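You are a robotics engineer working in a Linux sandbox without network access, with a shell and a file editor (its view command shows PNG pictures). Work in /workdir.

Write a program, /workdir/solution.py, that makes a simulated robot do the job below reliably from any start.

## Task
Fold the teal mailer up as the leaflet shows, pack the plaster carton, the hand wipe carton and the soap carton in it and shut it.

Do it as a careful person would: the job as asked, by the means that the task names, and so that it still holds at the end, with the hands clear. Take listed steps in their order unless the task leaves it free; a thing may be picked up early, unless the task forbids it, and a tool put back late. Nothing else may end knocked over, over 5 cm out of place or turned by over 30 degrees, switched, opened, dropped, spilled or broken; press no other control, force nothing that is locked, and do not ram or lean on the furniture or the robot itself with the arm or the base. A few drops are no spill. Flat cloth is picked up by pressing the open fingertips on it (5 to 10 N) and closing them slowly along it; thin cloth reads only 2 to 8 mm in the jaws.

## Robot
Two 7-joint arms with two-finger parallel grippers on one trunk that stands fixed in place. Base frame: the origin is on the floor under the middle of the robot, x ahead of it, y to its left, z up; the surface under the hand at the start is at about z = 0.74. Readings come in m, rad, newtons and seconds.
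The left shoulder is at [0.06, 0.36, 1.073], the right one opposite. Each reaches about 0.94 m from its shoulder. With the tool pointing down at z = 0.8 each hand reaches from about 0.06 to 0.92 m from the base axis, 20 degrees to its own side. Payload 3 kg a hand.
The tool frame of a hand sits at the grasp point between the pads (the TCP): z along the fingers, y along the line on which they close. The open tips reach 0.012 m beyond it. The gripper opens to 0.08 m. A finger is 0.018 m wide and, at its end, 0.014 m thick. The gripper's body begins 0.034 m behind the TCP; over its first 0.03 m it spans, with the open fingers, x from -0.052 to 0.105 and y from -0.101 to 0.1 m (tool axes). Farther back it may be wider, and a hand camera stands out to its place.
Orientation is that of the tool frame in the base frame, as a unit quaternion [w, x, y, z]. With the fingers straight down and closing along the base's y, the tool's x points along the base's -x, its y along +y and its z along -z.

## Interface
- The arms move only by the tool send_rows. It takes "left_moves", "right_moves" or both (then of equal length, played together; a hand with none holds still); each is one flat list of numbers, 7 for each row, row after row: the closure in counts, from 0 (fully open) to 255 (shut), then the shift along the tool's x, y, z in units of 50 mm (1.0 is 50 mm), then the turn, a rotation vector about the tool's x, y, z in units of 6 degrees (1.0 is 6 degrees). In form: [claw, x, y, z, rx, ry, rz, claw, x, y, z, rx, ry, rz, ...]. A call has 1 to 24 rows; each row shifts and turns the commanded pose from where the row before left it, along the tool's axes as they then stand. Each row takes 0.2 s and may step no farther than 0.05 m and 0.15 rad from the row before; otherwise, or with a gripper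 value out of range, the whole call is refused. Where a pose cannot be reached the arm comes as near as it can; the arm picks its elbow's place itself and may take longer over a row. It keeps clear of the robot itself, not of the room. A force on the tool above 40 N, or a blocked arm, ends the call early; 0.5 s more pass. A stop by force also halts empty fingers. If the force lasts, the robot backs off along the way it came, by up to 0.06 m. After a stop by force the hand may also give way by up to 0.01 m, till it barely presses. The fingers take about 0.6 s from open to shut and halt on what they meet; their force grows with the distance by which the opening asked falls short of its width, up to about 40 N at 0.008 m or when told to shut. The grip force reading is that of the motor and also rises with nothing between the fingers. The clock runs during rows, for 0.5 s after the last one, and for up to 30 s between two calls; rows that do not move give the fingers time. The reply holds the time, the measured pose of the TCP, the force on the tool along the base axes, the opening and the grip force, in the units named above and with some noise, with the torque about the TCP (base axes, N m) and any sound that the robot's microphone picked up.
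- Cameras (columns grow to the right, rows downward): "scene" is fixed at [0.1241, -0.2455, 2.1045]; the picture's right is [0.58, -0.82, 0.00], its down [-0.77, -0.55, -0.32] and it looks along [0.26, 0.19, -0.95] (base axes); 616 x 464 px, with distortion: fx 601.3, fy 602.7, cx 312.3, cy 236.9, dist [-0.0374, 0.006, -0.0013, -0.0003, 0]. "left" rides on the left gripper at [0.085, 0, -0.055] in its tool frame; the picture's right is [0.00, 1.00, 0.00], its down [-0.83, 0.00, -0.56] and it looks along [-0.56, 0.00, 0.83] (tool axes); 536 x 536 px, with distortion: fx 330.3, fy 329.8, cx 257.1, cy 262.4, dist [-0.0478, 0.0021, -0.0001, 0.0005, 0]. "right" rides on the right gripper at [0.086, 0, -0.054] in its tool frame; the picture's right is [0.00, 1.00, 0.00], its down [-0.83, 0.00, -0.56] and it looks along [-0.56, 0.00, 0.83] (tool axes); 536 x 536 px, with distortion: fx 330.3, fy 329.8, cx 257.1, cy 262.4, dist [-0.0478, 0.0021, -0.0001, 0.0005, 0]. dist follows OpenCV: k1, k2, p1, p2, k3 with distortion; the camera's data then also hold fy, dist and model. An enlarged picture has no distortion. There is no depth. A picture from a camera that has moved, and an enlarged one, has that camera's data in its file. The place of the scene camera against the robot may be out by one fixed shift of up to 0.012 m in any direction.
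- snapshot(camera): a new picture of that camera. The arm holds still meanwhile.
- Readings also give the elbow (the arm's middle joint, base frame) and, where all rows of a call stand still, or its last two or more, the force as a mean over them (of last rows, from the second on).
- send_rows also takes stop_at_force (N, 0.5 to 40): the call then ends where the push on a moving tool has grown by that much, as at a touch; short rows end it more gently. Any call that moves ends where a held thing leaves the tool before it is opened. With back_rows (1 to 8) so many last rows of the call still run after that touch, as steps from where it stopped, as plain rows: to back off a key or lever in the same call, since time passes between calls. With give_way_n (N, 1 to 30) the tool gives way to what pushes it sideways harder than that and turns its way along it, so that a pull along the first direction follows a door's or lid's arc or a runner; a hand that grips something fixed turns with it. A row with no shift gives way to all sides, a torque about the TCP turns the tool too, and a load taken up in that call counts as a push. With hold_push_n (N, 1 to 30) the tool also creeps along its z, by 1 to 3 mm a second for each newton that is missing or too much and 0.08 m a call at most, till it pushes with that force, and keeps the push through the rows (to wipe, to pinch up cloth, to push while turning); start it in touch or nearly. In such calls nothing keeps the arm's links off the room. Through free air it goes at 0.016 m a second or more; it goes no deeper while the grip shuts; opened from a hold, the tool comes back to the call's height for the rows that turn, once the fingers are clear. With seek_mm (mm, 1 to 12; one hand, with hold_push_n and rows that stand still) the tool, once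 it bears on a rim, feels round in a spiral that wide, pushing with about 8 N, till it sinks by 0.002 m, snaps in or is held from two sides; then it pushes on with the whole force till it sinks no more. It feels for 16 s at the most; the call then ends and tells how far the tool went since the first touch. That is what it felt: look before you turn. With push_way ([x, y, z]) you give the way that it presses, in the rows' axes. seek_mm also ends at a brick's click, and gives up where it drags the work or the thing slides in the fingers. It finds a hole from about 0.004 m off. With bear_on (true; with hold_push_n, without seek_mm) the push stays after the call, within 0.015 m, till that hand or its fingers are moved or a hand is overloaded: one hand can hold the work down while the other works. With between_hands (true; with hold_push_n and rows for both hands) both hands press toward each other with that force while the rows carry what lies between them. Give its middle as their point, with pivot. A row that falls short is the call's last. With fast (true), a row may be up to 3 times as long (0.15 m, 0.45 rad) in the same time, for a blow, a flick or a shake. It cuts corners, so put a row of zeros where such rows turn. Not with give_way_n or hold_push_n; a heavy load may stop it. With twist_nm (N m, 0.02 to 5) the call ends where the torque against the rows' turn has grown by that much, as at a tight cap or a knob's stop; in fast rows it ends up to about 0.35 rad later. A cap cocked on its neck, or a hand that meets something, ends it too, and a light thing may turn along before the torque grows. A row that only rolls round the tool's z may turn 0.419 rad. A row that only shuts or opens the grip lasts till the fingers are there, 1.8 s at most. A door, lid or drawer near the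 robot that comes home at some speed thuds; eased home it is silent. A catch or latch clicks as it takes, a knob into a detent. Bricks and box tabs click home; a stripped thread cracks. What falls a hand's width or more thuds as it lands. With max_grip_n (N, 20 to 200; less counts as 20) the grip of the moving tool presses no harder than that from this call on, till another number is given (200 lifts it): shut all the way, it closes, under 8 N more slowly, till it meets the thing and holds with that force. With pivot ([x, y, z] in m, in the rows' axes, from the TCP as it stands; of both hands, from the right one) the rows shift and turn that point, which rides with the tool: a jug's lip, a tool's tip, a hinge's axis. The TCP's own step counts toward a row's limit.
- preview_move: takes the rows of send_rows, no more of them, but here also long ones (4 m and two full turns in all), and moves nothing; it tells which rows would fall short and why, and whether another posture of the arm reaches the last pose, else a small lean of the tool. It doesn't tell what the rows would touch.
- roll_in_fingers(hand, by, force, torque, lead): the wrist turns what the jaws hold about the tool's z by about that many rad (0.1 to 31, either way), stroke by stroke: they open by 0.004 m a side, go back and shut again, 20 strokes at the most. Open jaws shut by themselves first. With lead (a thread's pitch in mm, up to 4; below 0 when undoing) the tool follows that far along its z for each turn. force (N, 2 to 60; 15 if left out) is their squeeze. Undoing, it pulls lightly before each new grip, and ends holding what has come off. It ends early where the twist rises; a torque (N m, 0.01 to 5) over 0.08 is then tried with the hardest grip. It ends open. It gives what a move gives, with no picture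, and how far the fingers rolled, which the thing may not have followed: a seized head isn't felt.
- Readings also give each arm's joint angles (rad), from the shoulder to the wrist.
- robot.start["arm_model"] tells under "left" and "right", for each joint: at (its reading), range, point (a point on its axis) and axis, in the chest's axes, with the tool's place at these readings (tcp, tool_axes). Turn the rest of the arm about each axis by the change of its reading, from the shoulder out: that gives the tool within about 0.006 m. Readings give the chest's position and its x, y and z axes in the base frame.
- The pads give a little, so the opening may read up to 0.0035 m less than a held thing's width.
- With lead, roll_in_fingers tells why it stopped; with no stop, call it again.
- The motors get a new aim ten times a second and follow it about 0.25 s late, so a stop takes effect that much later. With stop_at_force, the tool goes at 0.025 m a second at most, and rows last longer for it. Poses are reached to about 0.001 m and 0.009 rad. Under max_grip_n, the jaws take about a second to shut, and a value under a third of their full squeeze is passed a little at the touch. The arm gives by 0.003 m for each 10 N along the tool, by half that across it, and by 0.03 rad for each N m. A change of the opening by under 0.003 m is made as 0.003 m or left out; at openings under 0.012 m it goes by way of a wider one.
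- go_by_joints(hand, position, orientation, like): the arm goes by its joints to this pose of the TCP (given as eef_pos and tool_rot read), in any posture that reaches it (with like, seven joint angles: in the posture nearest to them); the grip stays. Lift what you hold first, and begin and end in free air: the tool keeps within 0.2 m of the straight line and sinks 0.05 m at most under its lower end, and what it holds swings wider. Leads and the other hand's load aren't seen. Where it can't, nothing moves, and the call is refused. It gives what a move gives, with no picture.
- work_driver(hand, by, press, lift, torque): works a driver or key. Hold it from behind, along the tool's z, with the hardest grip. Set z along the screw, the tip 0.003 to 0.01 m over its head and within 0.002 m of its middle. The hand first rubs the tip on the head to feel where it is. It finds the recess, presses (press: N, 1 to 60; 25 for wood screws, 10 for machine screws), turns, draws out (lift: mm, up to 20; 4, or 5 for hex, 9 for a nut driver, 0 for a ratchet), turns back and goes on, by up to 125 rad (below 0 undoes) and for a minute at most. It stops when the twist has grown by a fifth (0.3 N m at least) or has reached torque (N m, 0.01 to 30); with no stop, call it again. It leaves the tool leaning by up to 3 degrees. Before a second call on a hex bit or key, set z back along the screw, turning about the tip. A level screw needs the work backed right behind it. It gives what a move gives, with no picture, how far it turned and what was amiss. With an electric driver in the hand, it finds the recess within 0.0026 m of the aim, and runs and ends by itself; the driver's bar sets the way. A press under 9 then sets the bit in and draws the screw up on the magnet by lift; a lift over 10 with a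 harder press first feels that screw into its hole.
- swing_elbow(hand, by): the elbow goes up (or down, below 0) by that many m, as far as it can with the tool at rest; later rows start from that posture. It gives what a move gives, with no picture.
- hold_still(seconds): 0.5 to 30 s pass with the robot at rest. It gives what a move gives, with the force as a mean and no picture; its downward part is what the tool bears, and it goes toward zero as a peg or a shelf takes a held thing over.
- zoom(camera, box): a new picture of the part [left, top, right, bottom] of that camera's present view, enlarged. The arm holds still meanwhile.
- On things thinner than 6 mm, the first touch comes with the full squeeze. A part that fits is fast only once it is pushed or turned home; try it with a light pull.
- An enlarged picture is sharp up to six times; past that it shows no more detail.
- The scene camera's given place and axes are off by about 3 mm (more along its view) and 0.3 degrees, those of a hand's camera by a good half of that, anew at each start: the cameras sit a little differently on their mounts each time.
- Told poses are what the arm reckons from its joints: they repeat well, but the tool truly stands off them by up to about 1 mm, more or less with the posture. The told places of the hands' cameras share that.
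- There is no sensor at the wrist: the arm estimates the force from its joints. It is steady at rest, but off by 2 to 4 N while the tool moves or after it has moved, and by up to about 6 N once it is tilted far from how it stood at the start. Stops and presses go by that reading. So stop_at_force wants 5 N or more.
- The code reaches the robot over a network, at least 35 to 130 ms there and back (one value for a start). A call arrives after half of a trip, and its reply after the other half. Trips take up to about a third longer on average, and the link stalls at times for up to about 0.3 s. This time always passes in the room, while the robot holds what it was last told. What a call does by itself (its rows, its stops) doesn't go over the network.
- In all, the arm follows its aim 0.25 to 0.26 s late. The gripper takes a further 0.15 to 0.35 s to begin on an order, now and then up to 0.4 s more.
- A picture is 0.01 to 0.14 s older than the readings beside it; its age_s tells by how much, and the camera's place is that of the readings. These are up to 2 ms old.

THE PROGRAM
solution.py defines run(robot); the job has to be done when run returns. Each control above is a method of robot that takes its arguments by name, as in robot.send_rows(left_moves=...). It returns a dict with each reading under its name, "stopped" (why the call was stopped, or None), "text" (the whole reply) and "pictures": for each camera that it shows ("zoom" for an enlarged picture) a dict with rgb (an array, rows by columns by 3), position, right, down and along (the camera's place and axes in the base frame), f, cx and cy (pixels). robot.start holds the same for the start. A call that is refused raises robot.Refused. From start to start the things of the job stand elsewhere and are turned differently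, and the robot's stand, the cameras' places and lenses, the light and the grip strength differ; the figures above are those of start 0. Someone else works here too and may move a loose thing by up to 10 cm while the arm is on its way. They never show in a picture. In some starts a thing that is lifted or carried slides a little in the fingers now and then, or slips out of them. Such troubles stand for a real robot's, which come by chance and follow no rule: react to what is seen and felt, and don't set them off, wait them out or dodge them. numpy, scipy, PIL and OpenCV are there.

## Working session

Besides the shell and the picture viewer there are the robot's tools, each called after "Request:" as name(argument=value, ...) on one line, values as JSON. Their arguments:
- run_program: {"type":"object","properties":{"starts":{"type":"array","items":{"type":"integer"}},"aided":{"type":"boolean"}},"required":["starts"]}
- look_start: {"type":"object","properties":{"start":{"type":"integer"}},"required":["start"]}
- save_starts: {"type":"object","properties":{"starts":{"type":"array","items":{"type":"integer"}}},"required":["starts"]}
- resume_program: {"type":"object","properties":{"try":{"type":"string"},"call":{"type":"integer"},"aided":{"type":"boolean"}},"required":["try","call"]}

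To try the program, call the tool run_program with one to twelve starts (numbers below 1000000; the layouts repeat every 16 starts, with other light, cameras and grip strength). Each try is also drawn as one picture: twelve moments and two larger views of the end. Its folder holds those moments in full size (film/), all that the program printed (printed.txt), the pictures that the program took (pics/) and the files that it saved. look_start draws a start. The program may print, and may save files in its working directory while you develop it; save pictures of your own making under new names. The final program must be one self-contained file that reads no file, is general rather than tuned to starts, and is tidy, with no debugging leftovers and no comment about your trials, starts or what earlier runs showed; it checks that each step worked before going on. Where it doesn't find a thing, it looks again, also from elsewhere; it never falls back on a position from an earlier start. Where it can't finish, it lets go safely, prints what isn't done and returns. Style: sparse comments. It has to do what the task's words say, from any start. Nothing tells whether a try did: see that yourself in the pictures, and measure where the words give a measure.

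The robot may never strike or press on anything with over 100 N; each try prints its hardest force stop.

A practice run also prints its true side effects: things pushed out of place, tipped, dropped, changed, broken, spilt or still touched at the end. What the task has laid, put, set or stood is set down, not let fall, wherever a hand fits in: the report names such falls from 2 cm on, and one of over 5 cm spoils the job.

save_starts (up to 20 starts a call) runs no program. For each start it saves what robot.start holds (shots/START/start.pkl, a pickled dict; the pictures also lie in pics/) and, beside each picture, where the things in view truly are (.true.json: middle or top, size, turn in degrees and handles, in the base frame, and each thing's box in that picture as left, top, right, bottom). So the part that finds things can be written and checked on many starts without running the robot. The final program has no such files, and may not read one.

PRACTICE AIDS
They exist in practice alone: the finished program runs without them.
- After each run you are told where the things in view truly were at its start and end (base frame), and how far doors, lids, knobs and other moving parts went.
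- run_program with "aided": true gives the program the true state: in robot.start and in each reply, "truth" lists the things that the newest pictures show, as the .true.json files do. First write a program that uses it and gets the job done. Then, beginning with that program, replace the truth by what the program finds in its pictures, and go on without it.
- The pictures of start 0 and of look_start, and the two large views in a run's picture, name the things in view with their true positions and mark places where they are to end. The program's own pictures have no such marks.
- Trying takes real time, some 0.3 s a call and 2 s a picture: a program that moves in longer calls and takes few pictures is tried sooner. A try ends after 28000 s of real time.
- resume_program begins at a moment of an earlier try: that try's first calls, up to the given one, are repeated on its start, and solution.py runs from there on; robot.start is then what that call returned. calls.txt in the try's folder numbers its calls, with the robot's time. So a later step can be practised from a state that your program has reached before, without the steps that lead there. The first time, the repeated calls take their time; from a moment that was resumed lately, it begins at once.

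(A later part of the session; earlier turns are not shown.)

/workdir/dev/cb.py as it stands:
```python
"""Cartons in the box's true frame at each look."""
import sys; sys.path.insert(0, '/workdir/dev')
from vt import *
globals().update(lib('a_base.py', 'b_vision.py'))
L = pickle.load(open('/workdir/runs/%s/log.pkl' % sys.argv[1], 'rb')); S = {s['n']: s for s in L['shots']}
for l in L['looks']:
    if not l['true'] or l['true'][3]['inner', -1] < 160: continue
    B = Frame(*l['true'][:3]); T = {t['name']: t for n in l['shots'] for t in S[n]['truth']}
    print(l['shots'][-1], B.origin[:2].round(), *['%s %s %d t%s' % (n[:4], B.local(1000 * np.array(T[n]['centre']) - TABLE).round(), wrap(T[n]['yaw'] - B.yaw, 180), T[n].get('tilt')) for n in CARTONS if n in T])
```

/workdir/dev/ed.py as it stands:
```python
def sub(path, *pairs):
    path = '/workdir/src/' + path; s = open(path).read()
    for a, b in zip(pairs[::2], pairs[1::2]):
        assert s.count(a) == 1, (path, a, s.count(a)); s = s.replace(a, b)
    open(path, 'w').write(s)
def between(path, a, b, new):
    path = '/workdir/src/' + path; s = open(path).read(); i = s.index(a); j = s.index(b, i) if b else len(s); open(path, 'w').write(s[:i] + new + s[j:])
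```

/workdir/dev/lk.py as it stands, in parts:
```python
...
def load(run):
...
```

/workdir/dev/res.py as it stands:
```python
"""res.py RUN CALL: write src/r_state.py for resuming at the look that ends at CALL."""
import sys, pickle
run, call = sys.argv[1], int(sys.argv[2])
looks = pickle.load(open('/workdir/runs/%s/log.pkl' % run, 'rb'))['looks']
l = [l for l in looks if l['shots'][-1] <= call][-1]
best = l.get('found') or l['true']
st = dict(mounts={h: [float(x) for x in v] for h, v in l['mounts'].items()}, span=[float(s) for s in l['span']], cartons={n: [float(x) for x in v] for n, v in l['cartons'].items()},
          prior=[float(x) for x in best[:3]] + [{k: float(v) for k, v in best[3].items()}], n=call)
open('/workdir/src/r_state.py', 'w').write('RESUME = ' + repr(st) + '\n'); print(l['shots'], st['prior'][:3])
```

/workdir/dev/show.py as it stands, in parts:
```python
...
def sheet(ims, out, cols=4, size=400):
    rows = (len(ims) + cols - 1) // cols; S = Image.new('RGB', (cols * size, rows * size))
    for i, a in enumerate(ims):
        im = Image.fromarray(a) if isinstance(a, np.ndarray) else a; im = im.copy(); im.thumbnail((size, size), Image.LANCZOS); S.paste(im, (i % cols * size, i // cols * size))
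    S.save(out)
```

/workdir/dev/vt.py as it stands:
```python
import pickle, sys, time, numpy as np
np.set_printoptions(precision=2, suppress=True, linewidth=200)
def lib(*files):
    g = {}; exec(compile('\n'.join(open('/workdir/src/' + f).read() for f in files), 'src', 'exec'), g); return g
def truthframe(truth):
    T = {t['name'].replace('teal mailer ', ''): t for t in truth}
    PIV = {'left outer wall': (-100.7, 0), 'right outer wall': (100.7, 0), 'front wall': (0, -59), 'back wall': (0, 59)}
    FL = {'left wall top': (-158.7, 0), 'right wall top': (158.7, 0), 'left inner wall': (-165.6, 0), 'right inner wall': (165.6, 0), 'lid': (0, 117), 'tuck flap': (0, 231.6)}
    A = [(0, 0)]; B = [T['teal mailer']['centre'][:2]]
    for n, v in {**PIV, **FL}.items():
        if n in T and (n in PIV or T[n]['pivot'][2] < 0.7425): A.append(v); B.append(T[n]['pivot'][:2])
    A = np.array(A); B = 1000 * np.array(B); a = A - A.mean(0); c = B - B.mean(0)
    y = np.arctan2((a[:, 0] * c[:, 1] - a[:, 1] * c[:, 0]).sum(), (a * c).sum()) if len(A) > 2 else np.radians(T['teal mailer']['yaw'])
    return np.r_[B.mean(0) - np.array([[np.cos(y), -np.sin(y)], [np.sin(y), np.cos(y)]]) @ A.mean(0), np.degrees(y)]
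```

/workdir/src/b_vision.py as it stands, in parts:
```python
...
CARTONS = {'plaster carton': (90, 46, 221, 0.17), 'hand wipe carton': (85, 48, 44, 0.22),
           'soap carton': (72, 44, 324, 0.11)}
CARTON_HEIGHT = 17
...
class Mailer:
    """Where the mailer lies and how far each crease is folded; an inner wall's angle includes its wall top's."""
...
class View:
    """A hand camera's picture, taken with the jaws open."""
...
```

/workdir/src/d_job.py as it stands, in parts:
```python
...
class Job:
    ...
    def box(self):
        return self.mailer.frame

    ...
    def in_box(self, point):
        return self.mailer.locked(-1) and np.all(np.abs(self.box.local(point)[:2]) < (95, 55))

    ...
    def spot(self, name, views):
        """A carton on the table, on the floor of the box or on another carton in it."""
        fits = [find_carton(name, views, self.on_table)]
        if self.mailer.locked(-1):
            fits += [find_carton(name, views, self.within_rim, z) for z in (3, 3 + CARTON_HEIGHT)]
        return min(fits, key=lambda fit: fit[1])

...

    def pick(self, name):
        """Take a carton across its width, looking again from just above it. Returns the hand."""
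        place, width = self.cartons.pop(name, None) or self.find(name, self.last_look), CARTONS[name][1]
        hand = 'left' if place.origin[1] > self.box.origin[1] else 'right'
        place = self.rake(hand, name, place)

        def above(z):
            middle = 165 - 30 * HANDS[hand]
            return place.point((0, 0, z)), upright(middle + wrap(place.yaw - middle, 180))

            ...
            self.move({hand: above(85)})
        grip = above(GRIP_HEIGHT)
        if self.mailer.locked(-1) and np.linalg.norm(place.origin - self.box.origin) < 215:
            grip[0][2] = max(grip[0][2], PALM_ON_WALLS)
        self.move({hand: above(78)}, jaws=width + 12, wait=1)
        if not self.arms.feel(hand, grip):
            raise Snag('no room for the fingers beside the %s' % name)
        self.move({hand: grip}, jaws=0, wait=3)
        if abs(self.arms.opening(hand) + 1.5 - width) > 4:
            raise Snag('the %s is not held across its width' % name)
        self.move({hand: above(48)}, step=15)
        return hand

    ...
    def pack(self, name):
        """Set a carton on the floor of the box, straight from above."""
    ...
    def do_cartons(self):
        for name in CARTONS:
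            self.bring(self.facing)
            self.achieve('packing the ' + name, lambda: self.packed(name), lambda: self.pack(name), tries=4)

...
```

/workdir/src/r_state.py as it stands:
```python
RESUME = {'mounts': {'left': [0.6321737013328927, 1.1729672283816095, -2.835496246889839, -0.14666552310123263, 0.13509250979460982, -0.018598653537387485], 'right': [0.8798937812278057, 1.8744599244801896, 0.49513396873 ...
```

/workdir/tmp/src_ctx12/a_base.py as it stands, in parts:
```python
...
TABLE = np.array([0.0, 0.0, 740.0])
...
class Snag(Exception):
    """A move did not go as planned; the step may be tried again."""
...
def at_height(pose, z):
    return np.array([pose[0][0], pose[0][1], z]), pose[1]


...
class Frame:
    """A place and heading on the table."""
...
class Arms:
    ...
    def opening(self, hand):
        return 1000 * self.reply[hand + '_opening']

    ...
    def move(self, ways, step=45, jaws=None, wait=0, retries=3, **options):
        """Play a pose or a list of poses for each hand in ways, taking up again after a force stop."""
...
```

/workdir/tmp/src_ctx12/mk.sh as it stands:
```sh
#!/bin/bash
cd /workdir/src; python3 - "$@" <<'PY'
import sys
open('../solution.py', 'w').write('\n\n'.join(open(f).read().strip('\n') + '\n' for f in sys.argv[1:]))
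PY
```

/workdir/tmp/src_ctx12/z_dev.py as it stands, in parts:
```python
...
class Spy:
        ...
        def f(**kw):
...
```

Request:
resume_program(try="092_start6006", call=271, aided=true)

```text
start 6006: the program ran to its end; ended at 813 s after 141 calls; force stops 0; side effects: none; picture: runs/099_start6006/film.png
truly, at the start (base frame, m): teal mailer middle [0.467, -0.154, 0.741], turned 28.0 degrees; plaster carton middle [0.4, -0.401, 0.748], turned 119.0 degrees; teal mailer inside top [0.465, -0.15, 0.743], turned 28.0 degrees; hand wipe carton middle [0.525, -0.401, 0.748], turned -84.0 degrees; soap carton middle [0.497, 0.302, 0.748], turned -145.0 degrees; teal mailer left front ear middle [0.4, -0.289, 0.741], turned to -0.0 degrees (shut 90.0, open 0.0); teal mailer left wall top middle [0.325, -0.231, 0.741], turned to 0.0 degrees (shut 90.0, open 0.0); teal mailer left inner wall middle [0.297, -0.246, 0.741], turned to 0.0 degrees (shut 90.0, open 0.0); teal mailer left outer wall middle [0.353, -0.216, 0.741], turned to -0.0 degrees (shut 90.0, open 0.0); teal mailer front wall middle [0.509, -0.231, 0.741], turned to 0.0 degrees (shut 90.0, open 0.0); teal mailer lid middle [0.384, 0.0, 0.741], turned to -0.0 degrees (shut 90.0, open 0.0); teal mailer tuck flap middle [0.345, 0.072, 0.741], turned to -0.0 degrees (shut 90.0, open 0.0); teal mailer right lid wing middle [0.481, 0.053, 0.741], turned to 0.0 degrees (shut 90.0, open 0.0); teal mailer back wall middle [0.425, -0.076, 0.741], turned to -0.0 degrees (shut 90.0, open 0.0); teal mailer right back ear middle [0.534, -0.019, 0.741], turned to 0.0 degrees (shut 90.0, open 0.0); teal mailer left lid wing middle [0.286, -0.052, 0.741], turned to 0.0 degrees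 (shut 90.0, open 0.0)
truly, at the end (base frame, m): teal mailer middle [0.509, -0.035, 0.741], turned -18.0 degrees; teal mailer left wall top middle [0.416, -0.004, 0.8], turned to 89.3 degrees (shut 90.0, open 0.0); teal mailer lid middle [0.509, -0.034, 0.798], turned to 90.5 degrees (shut 90.0, open 0.0); teal mailer front wall middle [0.49, -0.091, 0.77], turned to 89.1 degrees (shut 90.0, open 0.0); teal mailer tuck flap middle [0.491, -0.088, 0.77], turned to 89.0 degrees (shut 90.0, open 0.0); teal mailer back wall middle [0.527, 0.021, 0.771], turned to 91.3 degrees (shut 90.0, open 0.0); teal mailer right wall top middle [0.602, -0.065, 0.8], turned to 88.3 degrees (shut 90.0, open 0.0); teal mailer left back ear middle [0.426, 0.027, 0.769], turned to 89.5 degrees (shut 90.0, open 0.0); teal mailer left lid wing middle [0.425, -0.007, 0.776], turned to 93.2 degrees (shut 90.0, open 0.0); teal mailer left inner wall middle [0.42, -0.005, 0.771], turned to 90.0 degrees (shut 90.0, open 0.0); teal mailer left outer wall middle [0.413, -0.003, 0.771], turned to 89.5 degrees (shut 90.0, open 0.0); teal mailer right lid wing middle [0.594, -0.063, 0.776], turned to 91.3 degrees (shut 90.0, open 0.0); teal mailer right inner wall middle [0.598, -0.064, 0.771], turned to 91.0 degrees (shut 90.0, open 0.0); teal mailer right outer wall middle [0.605, -0.066, 0.771], turned to 89.5 degrees (shut 90.0, open 0.0); mailer leaflet middle [0.869, -0.056, 0.873], turned -91.0 degrees
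truly, parts that move: teal mailer left front ear turns from 90 (shut) to 0 (open) degrees: -0 at the start, -31.6 to 148.2 on the way, 89.5 at the end; teal mailer left wall top turns from 90 (shut) to 0 (open) degrees: 0 at the start, -0.1 to 99.3 on the way, 89.3 at the end; teal mailer left inner wall turns from 90 (shut) to 0 (open) degrees: 0 at the start, 0 to 107.8 on the way, 90 at the end; teal mailer left outer wall turns from 90 (shut) to 0 (open) degrees: -0 at the start, -0 to 90.4 on the way, 89.5 at the end; teal mailer front wall turns from 90 (shut) to 0 (open) degrees: 0 at the start, 0 to 147.8 on the way, 89.1 at the end; teal mailer lid turns from 90 (shut) to 0 (open) degrees: -0 at the start, -44.9 to 90.5 on the way, 90.5 at the end; teal mailer tuck flap turns from 90 (shut) to 0 (open) degrees: -0 at the start, -0 to 113.6 on the way, 89 at the end; teal mailer right lid wing turns from 90 (shut) to 0 (open) degrees: 0 at the start, 0 to 154.8 on the way, 91.3 at the end
done
```

```bash
cd /workdir && python3 dev/cb.py 099_start6006; grep -n "spread\|pack\|genexpr" runs/099_start6006/moves.txt | cut -c1-160; python3 dev/ib.py 099_start6006; ls runs/099_start6006/pics | tail -30
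```

```text
274 [535. -77.] plas [ 347. -145.    8.] -90 t0 hand [361.  75.   8.] -90 t0 soap [-367. -147.    8.] -90 t0
292 [535. -77.] plas [-39.   6.  11.] 89 t0 hand [361.  75.   8.] -90 t0 soap [-367. -147.    8.] -90 t0
310 [535. -82.] plas [-40.   6.  11.] -90 t0 hand [42.  6. 11.] -90 t0 soap [-372. -147.    8.] -90 t0
338 [535. -82.] plas [-50.   6.  11.] -90 t0 hand [56.  6. 11.] 89 t0 soap [ 5.  4. 11.] -90 t0
357 [538. -82.] plas [-51.   6.  11.] 89 t0 hand [55.  6. 11.] 88 t0 soap [ 5.  5. 11.] -89 t0
377 [541. -82.] plas [-51.   7.  11.] 89 t0 hand [55.  6. 11.] 88 t0 soap [ 4.  5. 11.] -89 t0
388 [510. -31.] plas [-51.   6.  11.] -89 t0 hand [55.  7. 11.] 89 t0 soap [ 5.  5. 11.] -89 t0
396 [510. -30.] plas [-52.   6.  11.] 89 t0 hand [56.  8. 11.] 88 t0 soap [ 4.  5. 11.] -89 t0
412 [509. -35.] plas [-52.   7.  11.] 89 t0 hand [57.  8. 11.] 89 t0 soap [ 5.  6. 11.] -89 t0
5:280 t556 <genexpr>:197 r[ 349 -146   21] e1.8 F[1 2 1] o58  M[-1 -2] 0 t0
8:283 t560 pack:1333 r[261   4  48] e0.8 F[-1  0  1] o44 B=89 M[-1 -2] 0 t0
9:285 t564 pack:1339 r[-40   3  48] e1.0 F[1 1 0] o44 lbe=90 lfe=90 M[-1 -2] 0 t0
10:286 t565 <genexpr>:197 r[-40   3  28] e1.3 F[0 1 0] o44  M[-1 -2] 0 t0
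11:287 t566 pack:1341 r[-40   3  28] e1.3 F[0 1 1] o54  M[-1 -2] 0 t0
12:288 t567 pack:1343 r[-40   3  89] e1.5 F[-2  0  1] o54  M[-1 -2] 0 t0
18:298 t584 <genexpr>:197 r[362  74  21] e1.7 F[0 1 1] o60  M[-1 -2] 0 t0
21:301 t588 pack:1333 r[261   3  49] e1.4 F[-1  2  2] o47  M[-1 -2] 0 t0
22:303 t591 pack:1339 r[42  4 48] e0.7 F[-1  2  0] o47  M[-1 -2] 0 t0
23:304 t592 <genexpr>:197 r[41  4 28] e0.7 F[0 3 1] o47  M[-1 -2] 0 t0
24:305 t594 pack:1341 r[43  4 28] e2.0 F[0 3 1] o56  M[ 5 -2] 0 t0
25:306 t595 pack:1343 r[43  3 90] e1.7 F[2 2 1] o56  M[ 5 -2] 0 t0
29:313 t609 spread:1296 r[ 2  4 39] e1.8 F[ 0 -1 -1] o0  M[-1 -2] 0 t0
30:314 t610 <genexpr>:197 r[ 2  4 27] e1.8 F[0 0 0] o0  M[-1 -2] 0 t0
31:315 t612 spread:1298 r[ 2  4 27] e1.8 F[0 0 0] o28  M[-1 -2] 0 t0
32:316 t613 spread:1299 r[ 2  4 27] e1.8 F[0 0 0] o20  M[-1 -2] 0 t0
33:317 t614 spread:1300 r[ 2  4 70] e1.8 F[0 2 2] o20  M[-1 -2] 0 t0
34:318 t615 spread:1301 r[  2   4 129] e1.9 F[0 1 0] o79  M[-1 -2] 0 t0
39:326 t627 <genexpr>:197 l[-371 -148   20] e1.3 F[0 0 0] o56  M[-1 -2] -0 t0
42:329 t632 pack:1333 l[-258    4   48] e1.8 F[ 0  0 -2] o43  M[-1 -2] 0 t0
43:331 t635 pack:1339 l[ 5  3 54] e2.3 F[1 1 1] o43  M[-1 -2] 0 t0
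44:332 t636 <genexpr>:197 l[ 4  3 34] e1.6 F[ 0  0 -1] o43  M[-1 -2] 0 t0
45:333 t638 pack:1341 l[ 4  4 34] e1.5 F[0 0 0] o52  M[-1 -2] 0 t0
46:334 t639 pack:1343 l[ 4  3 90] e1.6 F[0 1 0] o52  M[-1 -2] 0 t0
099_start6006 [273, 274] 
099_start6006 [291, 292]  | plas [-42.   3.] m0.8 true [-40.   4.  11.]
099_start6006 [309, 310]  | plas [-43.   4.] m0.8 true [-41.   4.  11.] | hand [44.  7.] m1.0 true [41.  4. 11.]
099_start6006 [312]  | plas [-42.   6.] m0.8 true [-41.   4.  11.] | hand [43.  6.] m0.9 true [41.  4. 11.]
099_start6006 [319]  | plas [-52.   6.] m0.9 true [-51.   4.  11.] | hand [58.  6.] m1.1 true [55.  4. 11.]
099_start6006 [337, 338]  | plas [-53.   3.] m0.9 true [-51.   4.  11.] | hand [61.  6.] m1.9 true [55.  4. 11.] | soap [9. 5.] m1.7 true [ 4.  2. 11.]
367_left.json
367_left.png
369_left.json
369_left.png
376_left.json
376_left.png
383_left.json
383_left.png
384_right.json
384_right.png
403_left.json
403_left.png
404_right.json
404_right.png
424_left.json
424_left.png
425_right.json
425_right.png
436_left.json
436_left.png
437_right.json
437_right.png
444_left.json
444_left.png
445_right.json
445_right.png
461_left.json
461_left.png
462_right.json
462_right.png
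```

```bash
cd /workdir && sed -i "1s/.*/SLIPS = {'plaster carton': [(135, 93)], 'hand wipe carton': [(106, 93)], 'soap carton': [(-117, 93)]}/" src/x_slip.py && src/mk.sh a_base.py b_vision.py c_poses.py d_job.py e_run.py r_state.py z_dev.py x_slip.py
```

```text
(no output)
```

Request:
resume_program(try="092_start6006", call=271, aided=true)

```text
start 6006: the program ran to its end; ended at 891 s after 207 calls; force stops 0; side effects: rp soap was dropped, not set down; soap carton was let fall 5 cm into its place; picture: runs/100_start6006/film.png
truly, at the start (base frame, m): teal mailer middle [0.467, -0.154, 0.741], turned 28.0 degrees; plaster carton middle [0.4, -0.401, 0.748], turned 119.0 degrees; teal mailer inside top [0.465, -0.15, 0.743], turned 28.0 degrees; hand wipe carton middle [0.525, -0.401, 0.748], turned -84.0 degrees; soap carton middle [0.497, 0.302, 0.748], turned -145.0 degrees; teal mailer left front ear middle [0.4, -0.289, 0.741], turned to -0.0 degrees (shut 90.0, open 0.0); teal mailer left wall top middle [0.325, -0.231, 0.741], turned to 0.0 degrees (shut 90.0, open 0.0); teal mailer left inner wall middle [0.297, -0.246, 0.741], turned to 0.0 degrees (shut 90.0, open 0.0); teal mailer left outer wall middle [0.353, -0.216, 0.741], turned to -0.0 degrees (shut 90.0, open 0.0); teal mailer front wall middle [0.509, -0.231, 0.741], turned to 0.0 degrees (shut 90.0, open 0.0); teal mailer lid middle [0.384, 0.0, 0.741], turned to -0.0 degrees (shut 90.0, open 0.0); teal mailer tuck flap middle [0.345, 0.072, 0.741], turned to -0.0 degrees (shut 90.0, open 0.0); teal mailer right lid wing middle [0.481, 0.053, 0.741], turned to 0.0 degrees (shut 90.0, open 0.0); teal mailer back wall middle [0.425, -0.076, 0.741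], turned to -0.0 degrees (shut 90.0, open 0.0); teal mailer right back ear middle [0.534, -0.019, 0.741], turned to 0.0 degrees (shut 90.0, open 0.0); teal mailer left lid wing middle [0.286, -0.052, 0.741], turned to 0.0 degrees (shut 90.0, open 0.0)
truly, at the end (base frame, m): teal mailer middle [0.533, -0.174, 0.741], turned -90.0 degrees; plaster carton middle [0.539, -0.122, 0.751], turned 179.0 degrees; teal mailer inside top [0.537, -0.174, 0.743], turned -90.0 degrees; hand wipe carton middle [0.542, -0.228, 0.751], turned -180.0 degrees; soap carton middle [0.536, 0.043, 0.762], turned 175.0 degrees; teal mailer tuck flap middle [0.625, -0.174, 0.93], turned to 43.6 degrees (shut 90.0, open 0.0); teal mailer right lid wing middle [0.614, -0.285, 0.854], turned to 0.1 degrees (shut 90.0, open 0.0); teal mailer left lid wing middle [0.614, -0.063, 0.854], turned to 0.1 degrees (shut 90.0, open 0.0); teal mailer lid middle [0.614, -0.174, 0.853], turned to -21.1 degrees (shut 90.0, open 0.0); teal mailer right wall top middle [0.533, -0.272, 0.8], turned to 88.5 degrees (shut 90.0, open 0.0); teal mailer left wall top middle [0.533, -0.076, 0.8], turned to 89.4 degrees (shut 90.0, open 0.0); teal mailer right outer wall middle [0.533, -0.275, 0.771], turned to 89.5 degrees (shut 90.0, open 0.0); teal mailer right inner wall middle [0.533, -0.268, 0.771], turned to 90.8 degrees (shut 90.0, open 0.0); teal mailer left outer wall middle [0.533, -0.073, 0.771], turned to 89.5 degrees (shut 90.0, open 0.0); teal mailer left inner wall middle [0.533, -0.08, 0.771], turned to 89.9 degrees (shut 90.0, open 0.0); teal mailer right front ear middle [0.501, -0.272, 0.769], turned to 89.5 degrees (shut 90.0, open 0.0)
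truly, parts that move: teal mailer left front ear turns from 90 (shut) to 0 (open) degrees: -0 at the start, -0 to 89.5 on the way, 89.5 at the end; teal mailer left wall top turns from 90 (shut) to 0 (open) degrees: 0 at the start, 0 to 89.7 on the way, 89.4 at the end; teal mailer left inner wall turns from 90 (shut) to 0 (open) degrees: 0 at the start, 0 to 89.9 on the way, 89.9 at the end; teal mailer left outer wall turns from 90 (shut) to 0 (open) degrees: -0 at the start, -0 to 89.5 on the way, 89.5 at the end; teal mailer front wall turns from 90 (shut) to 0 (open) degrees: 0 at the start, 0 to 90.7 on the way, 90.5 at the end; teal mailer lid turns from 90 (shut) to 0 (open) degrees: -0 at the start, -21.1 to -0 on the way, -21.1 at the end; teal mailer tuck flap turns from 90 (shut) to 0 (open) degrees: -0 at the start, -0 to 43.8 on the way, 43.6 at the end; teal mailer right lid wing turns from 90 (shut) to 0 (open) degrees: 0 at the start, 0 to 0.1 on the way, 0.1 at the end
packing the plaster carton: test slip at 135
packing the hand wipe carton: test slip at 106
packing the soap carton: test slip at -117
packing the soap carton: the soap carton is not held across its width
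packing the soap carton: the soap carton is not held across its width
packing the soap carton: the soap carton is not held across its width
GAVE UP GiveUp('packing the soap carton')
```

```bash
cd /workdir && python3 dev/cb.py 100_start6006; cat > dev/pk.py <<'EOF'
import sys; sys.path.insert(0, '/workdir/dev')
from vt import *
from show import sheet
globals().update(lib('a_base.py', 'b_vision.py', 'c_poses.py', 'd_job.py'))
L = pickle.load(open('/workdir/runs/%s/log.pkl' % sys.argv[1], 'rb')); ims = []; name = [n for n in CARTONS if n[0] == sys.argv[4]][0]
for s in L['shots']:
    if int(sys.argv[2]) <= s['n'] <= int(sys.argv[3]):
        l = [l for l in L['looks'] if l['shots'][-1] <= s['n'] + 1 and l['found']][-1]
        j = Job.__new__(Job); j.mailer = Mailer(Frame(*l['found'][:3]), l['found'][3]); j.span = l['span']
        v = View(s['pic'], s['cam'], np.array(l['mounts'][s['cam']])); f, m = j.spot(name, [v]); t = {t['name']: t for t in s['truth']}.get(name)
        if v.place[2] < 250: ims.append(s['pic']['rgb'])
        print(s['n'], s['cam'], v.place.round(), t and (1000 * np.array(t['centre']) - TABLE, t['yaw'], t.get('tilt')), f and (f.origin.round(), round(f.yaw), round(m, 1)))
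sheet(ims[:4], '/workdir/tmp/pk.png', 4, 330)
EOF
python3 dev/pk.py 100_start6006 408 446 s
```

```text
274 [535. -77.] plas [ 347. -145.    8.] -90 t0 hand [361.  75.   8.] -90 t0 soap [-367. -147.    8.] -90 t0
290 [535. -77.] plas [136.   5.   8.] -90 t0 hand [361.  75.   8.] -90 t0 soap [-367. -147.    8.] -90 t0
301 [538.  -8.] plas [205.   2.   8.] -90 t0 hand [430.  72.   8.] -90 t0 soap [-298. -150.    8.] -90 t0
320 [538.  -7.] plas [-41.   7.  11.] -90 t0 hand [431.  72.   8.] -90 t0 soap [-297. -150.    8.] -90 t0
331 [529. -80.] plas [-41.   7.  11.] 89 t0 hand [358.  79.   8.] 89 t0 soap [-371. -139.    8.] 89 t0
347 [529. -80.] plas [-41.   7.  11.] 89 t0 hand [155.   6.   8.] 89 t180 soap [-370. -139.    8.] 89 t0
358 [532. -30.] plas [-40.   6.  11.] -90 t0 hand [205.   4.   8.] -90 t180 soap [-320. -144.    8.] -90 t0
376 [531. -33.] plas [-42.   6.  11.] 89 t0 hand [40.  9. 11.] 89 t180 soap [-323. -142.    8.] 89 t0
387 [531. -79.] plas [-41.   7.  11.] -90 t0 hand [41.  9. 11.] -90 t180 soap [-369. -143.    8.] -90 t0
403 [531. -79.] plas [-41.   7.  11.] -90 t0 hand [41.  9. 11.] -90 t180 soap [-122.    5.   22.] -90 t90
417 [ 533. -174.] plas [-41.   7.  11.] -90 t0 hand [41.  9. 11.] -90 t180 soap [-217.    3.   22.] -90 t90
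442 [ 533. -174.] plas [-52.   6.  11.] 89 t0 hand [54.  9. 11.] -90 t180 soap [-219.    3.   22.] 87 t90
460 [ 533. -174.] plas [-52.   6.  11.] 89 t0 hand [54.  9. 11.] -90 t180 soap [-218.    3.   22.] 86 t90
478 [ 533. -174.] plas [-52.   6.  11.] 89 t0 hand [54.  9. 11.] -90 t180 soap [-217.    3.   22.] 85 t90
416 left [517.  47. 391.] (array([536.,  43.,  22.]), -180.0, 90) (array([540.,  35.,   0.]), 1, np.float64(8.4))
417 right [ 512. -397.  389.] (array([536.,  43.,  22.]), -180.0, 90) (array([538.,  62.,   0.]), 179, np.float64(2.1))
419 right [ 456. -175.  185.] (array([536.,  43.,  22.]), -180.0, 90) None
426 right [ 455. -175.  185.] (array([536.,  43.,  22.]), -180.0, 90) None
429 left [453.  30. 187.] (array([536.,  43.,  22.]), -180.0, 90) (array([549.,  44.,   0.]), 6, np.float64(5.1))
431 left [466.  37. 142.] (array([536.,  43.,  22.]), -180.0, 90) (array([551.,  44.,   0.]), 181, np.float64(5.3))
433 left [467.  43. 142.] (array([536.,  43.,  22.]), -180.0, 90) (array([550.,  44.,   0.]), -3, np.float64(5.3))
441 left [519.  48. 393.] (array([536.,  45.,  22.]), 177.0, 90) (array([539.,  37.,   0.]), 181, np.float64(8.6))
442 right [ 515. -395.  390.] (array([536.,  45.,  22.]), 177.0, 90) (array([539.,  65.,   0.]), 174, np.float64(2.0))
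444 right [ 457. -175.  185.] (array([536.,  45.,  22.]), 177.0, 90) None
```

View /workdir/tmp/pk.png

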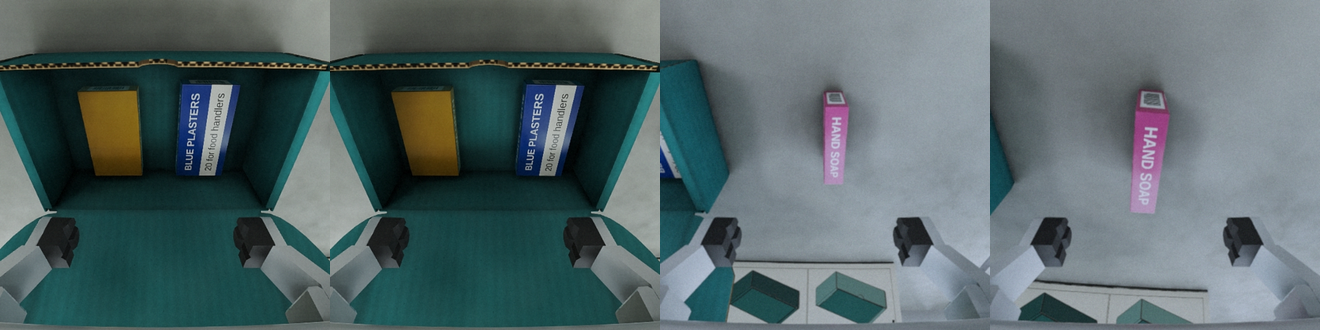

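```bash
cd /workdir && python3 - <<'EOF'
import sys; sys.path.insert(0, 'dev')
from ed import *
sub('d_job.py', """        if abs(self.arms.opening(hand) + 1.5 - width) > 4:
""", """        if abs(self.arms.opening(hand) - CARTON_HEIGHT) < 4 and not self.in_box(place.origin):
            self.topple(hand)
            raise Snag('the %s stood on its edge' % name)
        if abs(self.arms.opening(hand) + 1.5 - width) > 4:
""", """    def pick(self, name):
""", """    def topple(self, hand):
        \"\"\"Tip the carton between the jaws over onto its face, away from the box.\"\"\"
        p, axes = at_height(self.arms.told[hand], 46)
        away = axes[:, 1] * np.sign((p - self.box.origin) @ axes[:, 1])
        self.move({hand: self.arms.told[hand]}, jaws=80, wait=3)
        self.move({hand: [(p, axes), (p + 58 * away, axes)]}, step=6)

    def pick(self, name):
""", "lambda: self.pack(name), tries=4)", "lambda: self.pack(name), tries=5)")
EOF
python3 dev/res.py 100_start6006 403; sh dev/b.sh
```

```text
[402, 403] [533.0284284323582, -80.19339645181921, -90.09531483986596]
```

Request:
resume_program(try="100_start6006", call=403, aided=true)

```text
start 6006: the program ran to its end; ended at 1093 s after 165 calls; force stops 0; side effects: none; picture: runs/101_start6006/film.png
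truly, at the start (base frame, m): teal mailer middle [0.467, -0.154, 0.741], turned 28.0 degrees; plaster carton middle [0.4, -0.401, 0.748], turned 119.0 degrees; teal mailer inside top [0.465, -0.15, 0.743], turned 28.0 degrees; hand wipe carton middle [0.525, -0.401, 0.748], turned -84.0 degrees; soap carton middle [0.497, 0.302, 0.748], turned -145.0 degrees; teal mailer left front ear middle [0.4, -0.289, 0.741], turned to -0.0 degrees (shut 90.0, open 0.0); teal mailer left wall top middle [0.325, -0.231, 0.741], turned to 0.0 degrees (shut 90.0, open 0.0); teal mailer left inner wall middle [0.297, -0.246, 0.741], turned to 0.0 degrees (shut 90.0, open 0.0); teal mailer left outer wall middle [0.353, -0.216, 0.741], turned to -0.0 degrees (shut 90.0, open 0.0); teal mailer front wall middle [0.509, -0.231, 0.741], turned to 0.0 degrees (shut 90.0, open 0.0); teal mailer lid middle [0.384, 0.0, 0.741], turned to -0.0 degrees (shut 90.0, open 0.0); teal mailer tuck flap middle [0.345, 0.072, 0.741], turned to -0.0 degrees (shut 90.0, open 0.0); teal mailer right lid wing middle [0.481, 0.053, 0.741], turned to 0.0 degrees (shut 90.0, open 0.0); teal mailer back wall middle [0.425, -0.076, 0.741], turned to -0.0 degrees (shut 90.0, open 0.0); teal mailer right back ear middle [0.534, -0.019, 0.741], turned to 0.0 degrees (shut 90.0, open 0.0); teal mailer left lid wing middle [0.286, -0.052, 0.741], turned to 0.0 degrees (shut 90.0, open 0.0)
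truly, at the end (base frame, m): teal mailer middle [0.515, -0.029, 0.741], turned -17.0 degrees; teal mailer left wall top middle [0.421, -0.001, 0.8], turned to 88.6 degrees (shut 90.0, open 0.0); teal mailer lid middle [0.515, -0.028, 0.797], turned to 91.5 degrees (shut 90.0, open 0.0); teal mailer front wall middle [0.498, -0.085, 0.77], turned to 89.3 degrees (shut 90.0, open 0.0); teal mailer tuck flap middle [0.499, -0.082, 0.77], turned to 88.0 degrees (shut 90.0, open 0.0); teal mailer back wall middle [0.531, 0.028, 0.771], turned to 90.6 degrees (shut 90.0, open 0.0); teal mailer right wall top middle [0.608, -0.056, 0.8], turned to 87.2 degrees (shut 90.0, open 0.0); teal mailer left lid wing middle [0.429, -0.003, 0.776], turned to 90.9 degrees (shut 90.0, open 0.0); teal mailer left inner wall middle [0.424, -0.002, 0.771], turned to 90.7 degrees (shut 90.0, open 0.0); teal mailer left outer wall middle [0.418, 0.0, 0.771], turned to 89.5 degrees (shut 90.0, open 0.0); teal mailer right lid wing middle [0.6, -0.053, 0.776], turned to 92.2 degrees (shut 90.0, open 0.0); teal mailer right inner wall middle [0.605, -0.055, 0.771], turned to 92.1 degrees (shut 90.0, open 0.0); teal mailer right outer wall middle [0.611, -0.057, 0.771], turned to 89.5 degrees (shut 90.0, open 0.0); mailer leaflet middle [0.869, -0.056, 0.873], turned -91.0 degrees
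truly, parts that move: teal mailer left front ear turns from 90 (shut) to 0 (open) degrees: -0 at the start, -0 to 89.5 on the way, 89.5 at the end; teal mailer left wall top turns from 90 (shut) to 0 (open) degrees: 0 at the start, 0 to 89.7 on the way, 88.6 at the end; teal mailer left inner wall turns from 90 (shut) to 0 (open) degrees: 0 at the start, 0 to 90.7 on the way, 90.7 at the end; teal mailer left outer wall turns from 90 (shut) to 0 (open) degrees: -0 at the start, -0 to 89.5 on the way, 89.5 at the end; teal mailer front wall turns from 90 (shut) to 0 (open) degrees: 0 at the start, 0 to 90.7 on the way, 89.3 at the end; teal mailer lid turns from 90 (shut) to 0 (open) degrees: -0 at the start, -21.1 to 91.5 on the way, 91.5 at the end; teal mailer tuck flap turns from 90 (shut) to 0 (open) degrees: -0 at the start, -0 to 102.4 on the way, 88 at the end; teal mailer right lid wing turns from 90 (shut) to 0 (open) degrees: 0 at the start, 0 to 156.3 on the way, 92.2 at the end
packing the soap carton: the soap carton stood on its edge
done
```

```bash
cd /workdir; sh dev/b.sh; cat dev/st.sh
```

```text
#!/bin/bash
# st.sh RUNPREFIX: stops, shortfalls, remarks and vision errors
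cd /workdir/runs
for d in $1*; do echo "== $d: $(tail -1 $d/printed.txt | cut -c1-100) looks $(wc -l < $d/looks.txt)"; grep "STOP\| | " $d/moves.txt | grep -v "| heard: click" | sed 's/the force on the tool passed its limit//; s/(the reading.*//; s/approached as far as the arm can//' | cut -c1-${W:-210}; grep -E "LOST|ERR.* [A-Za-z]+[+-][0-9]" $d/looks.txt | cut -c1-160; done
```

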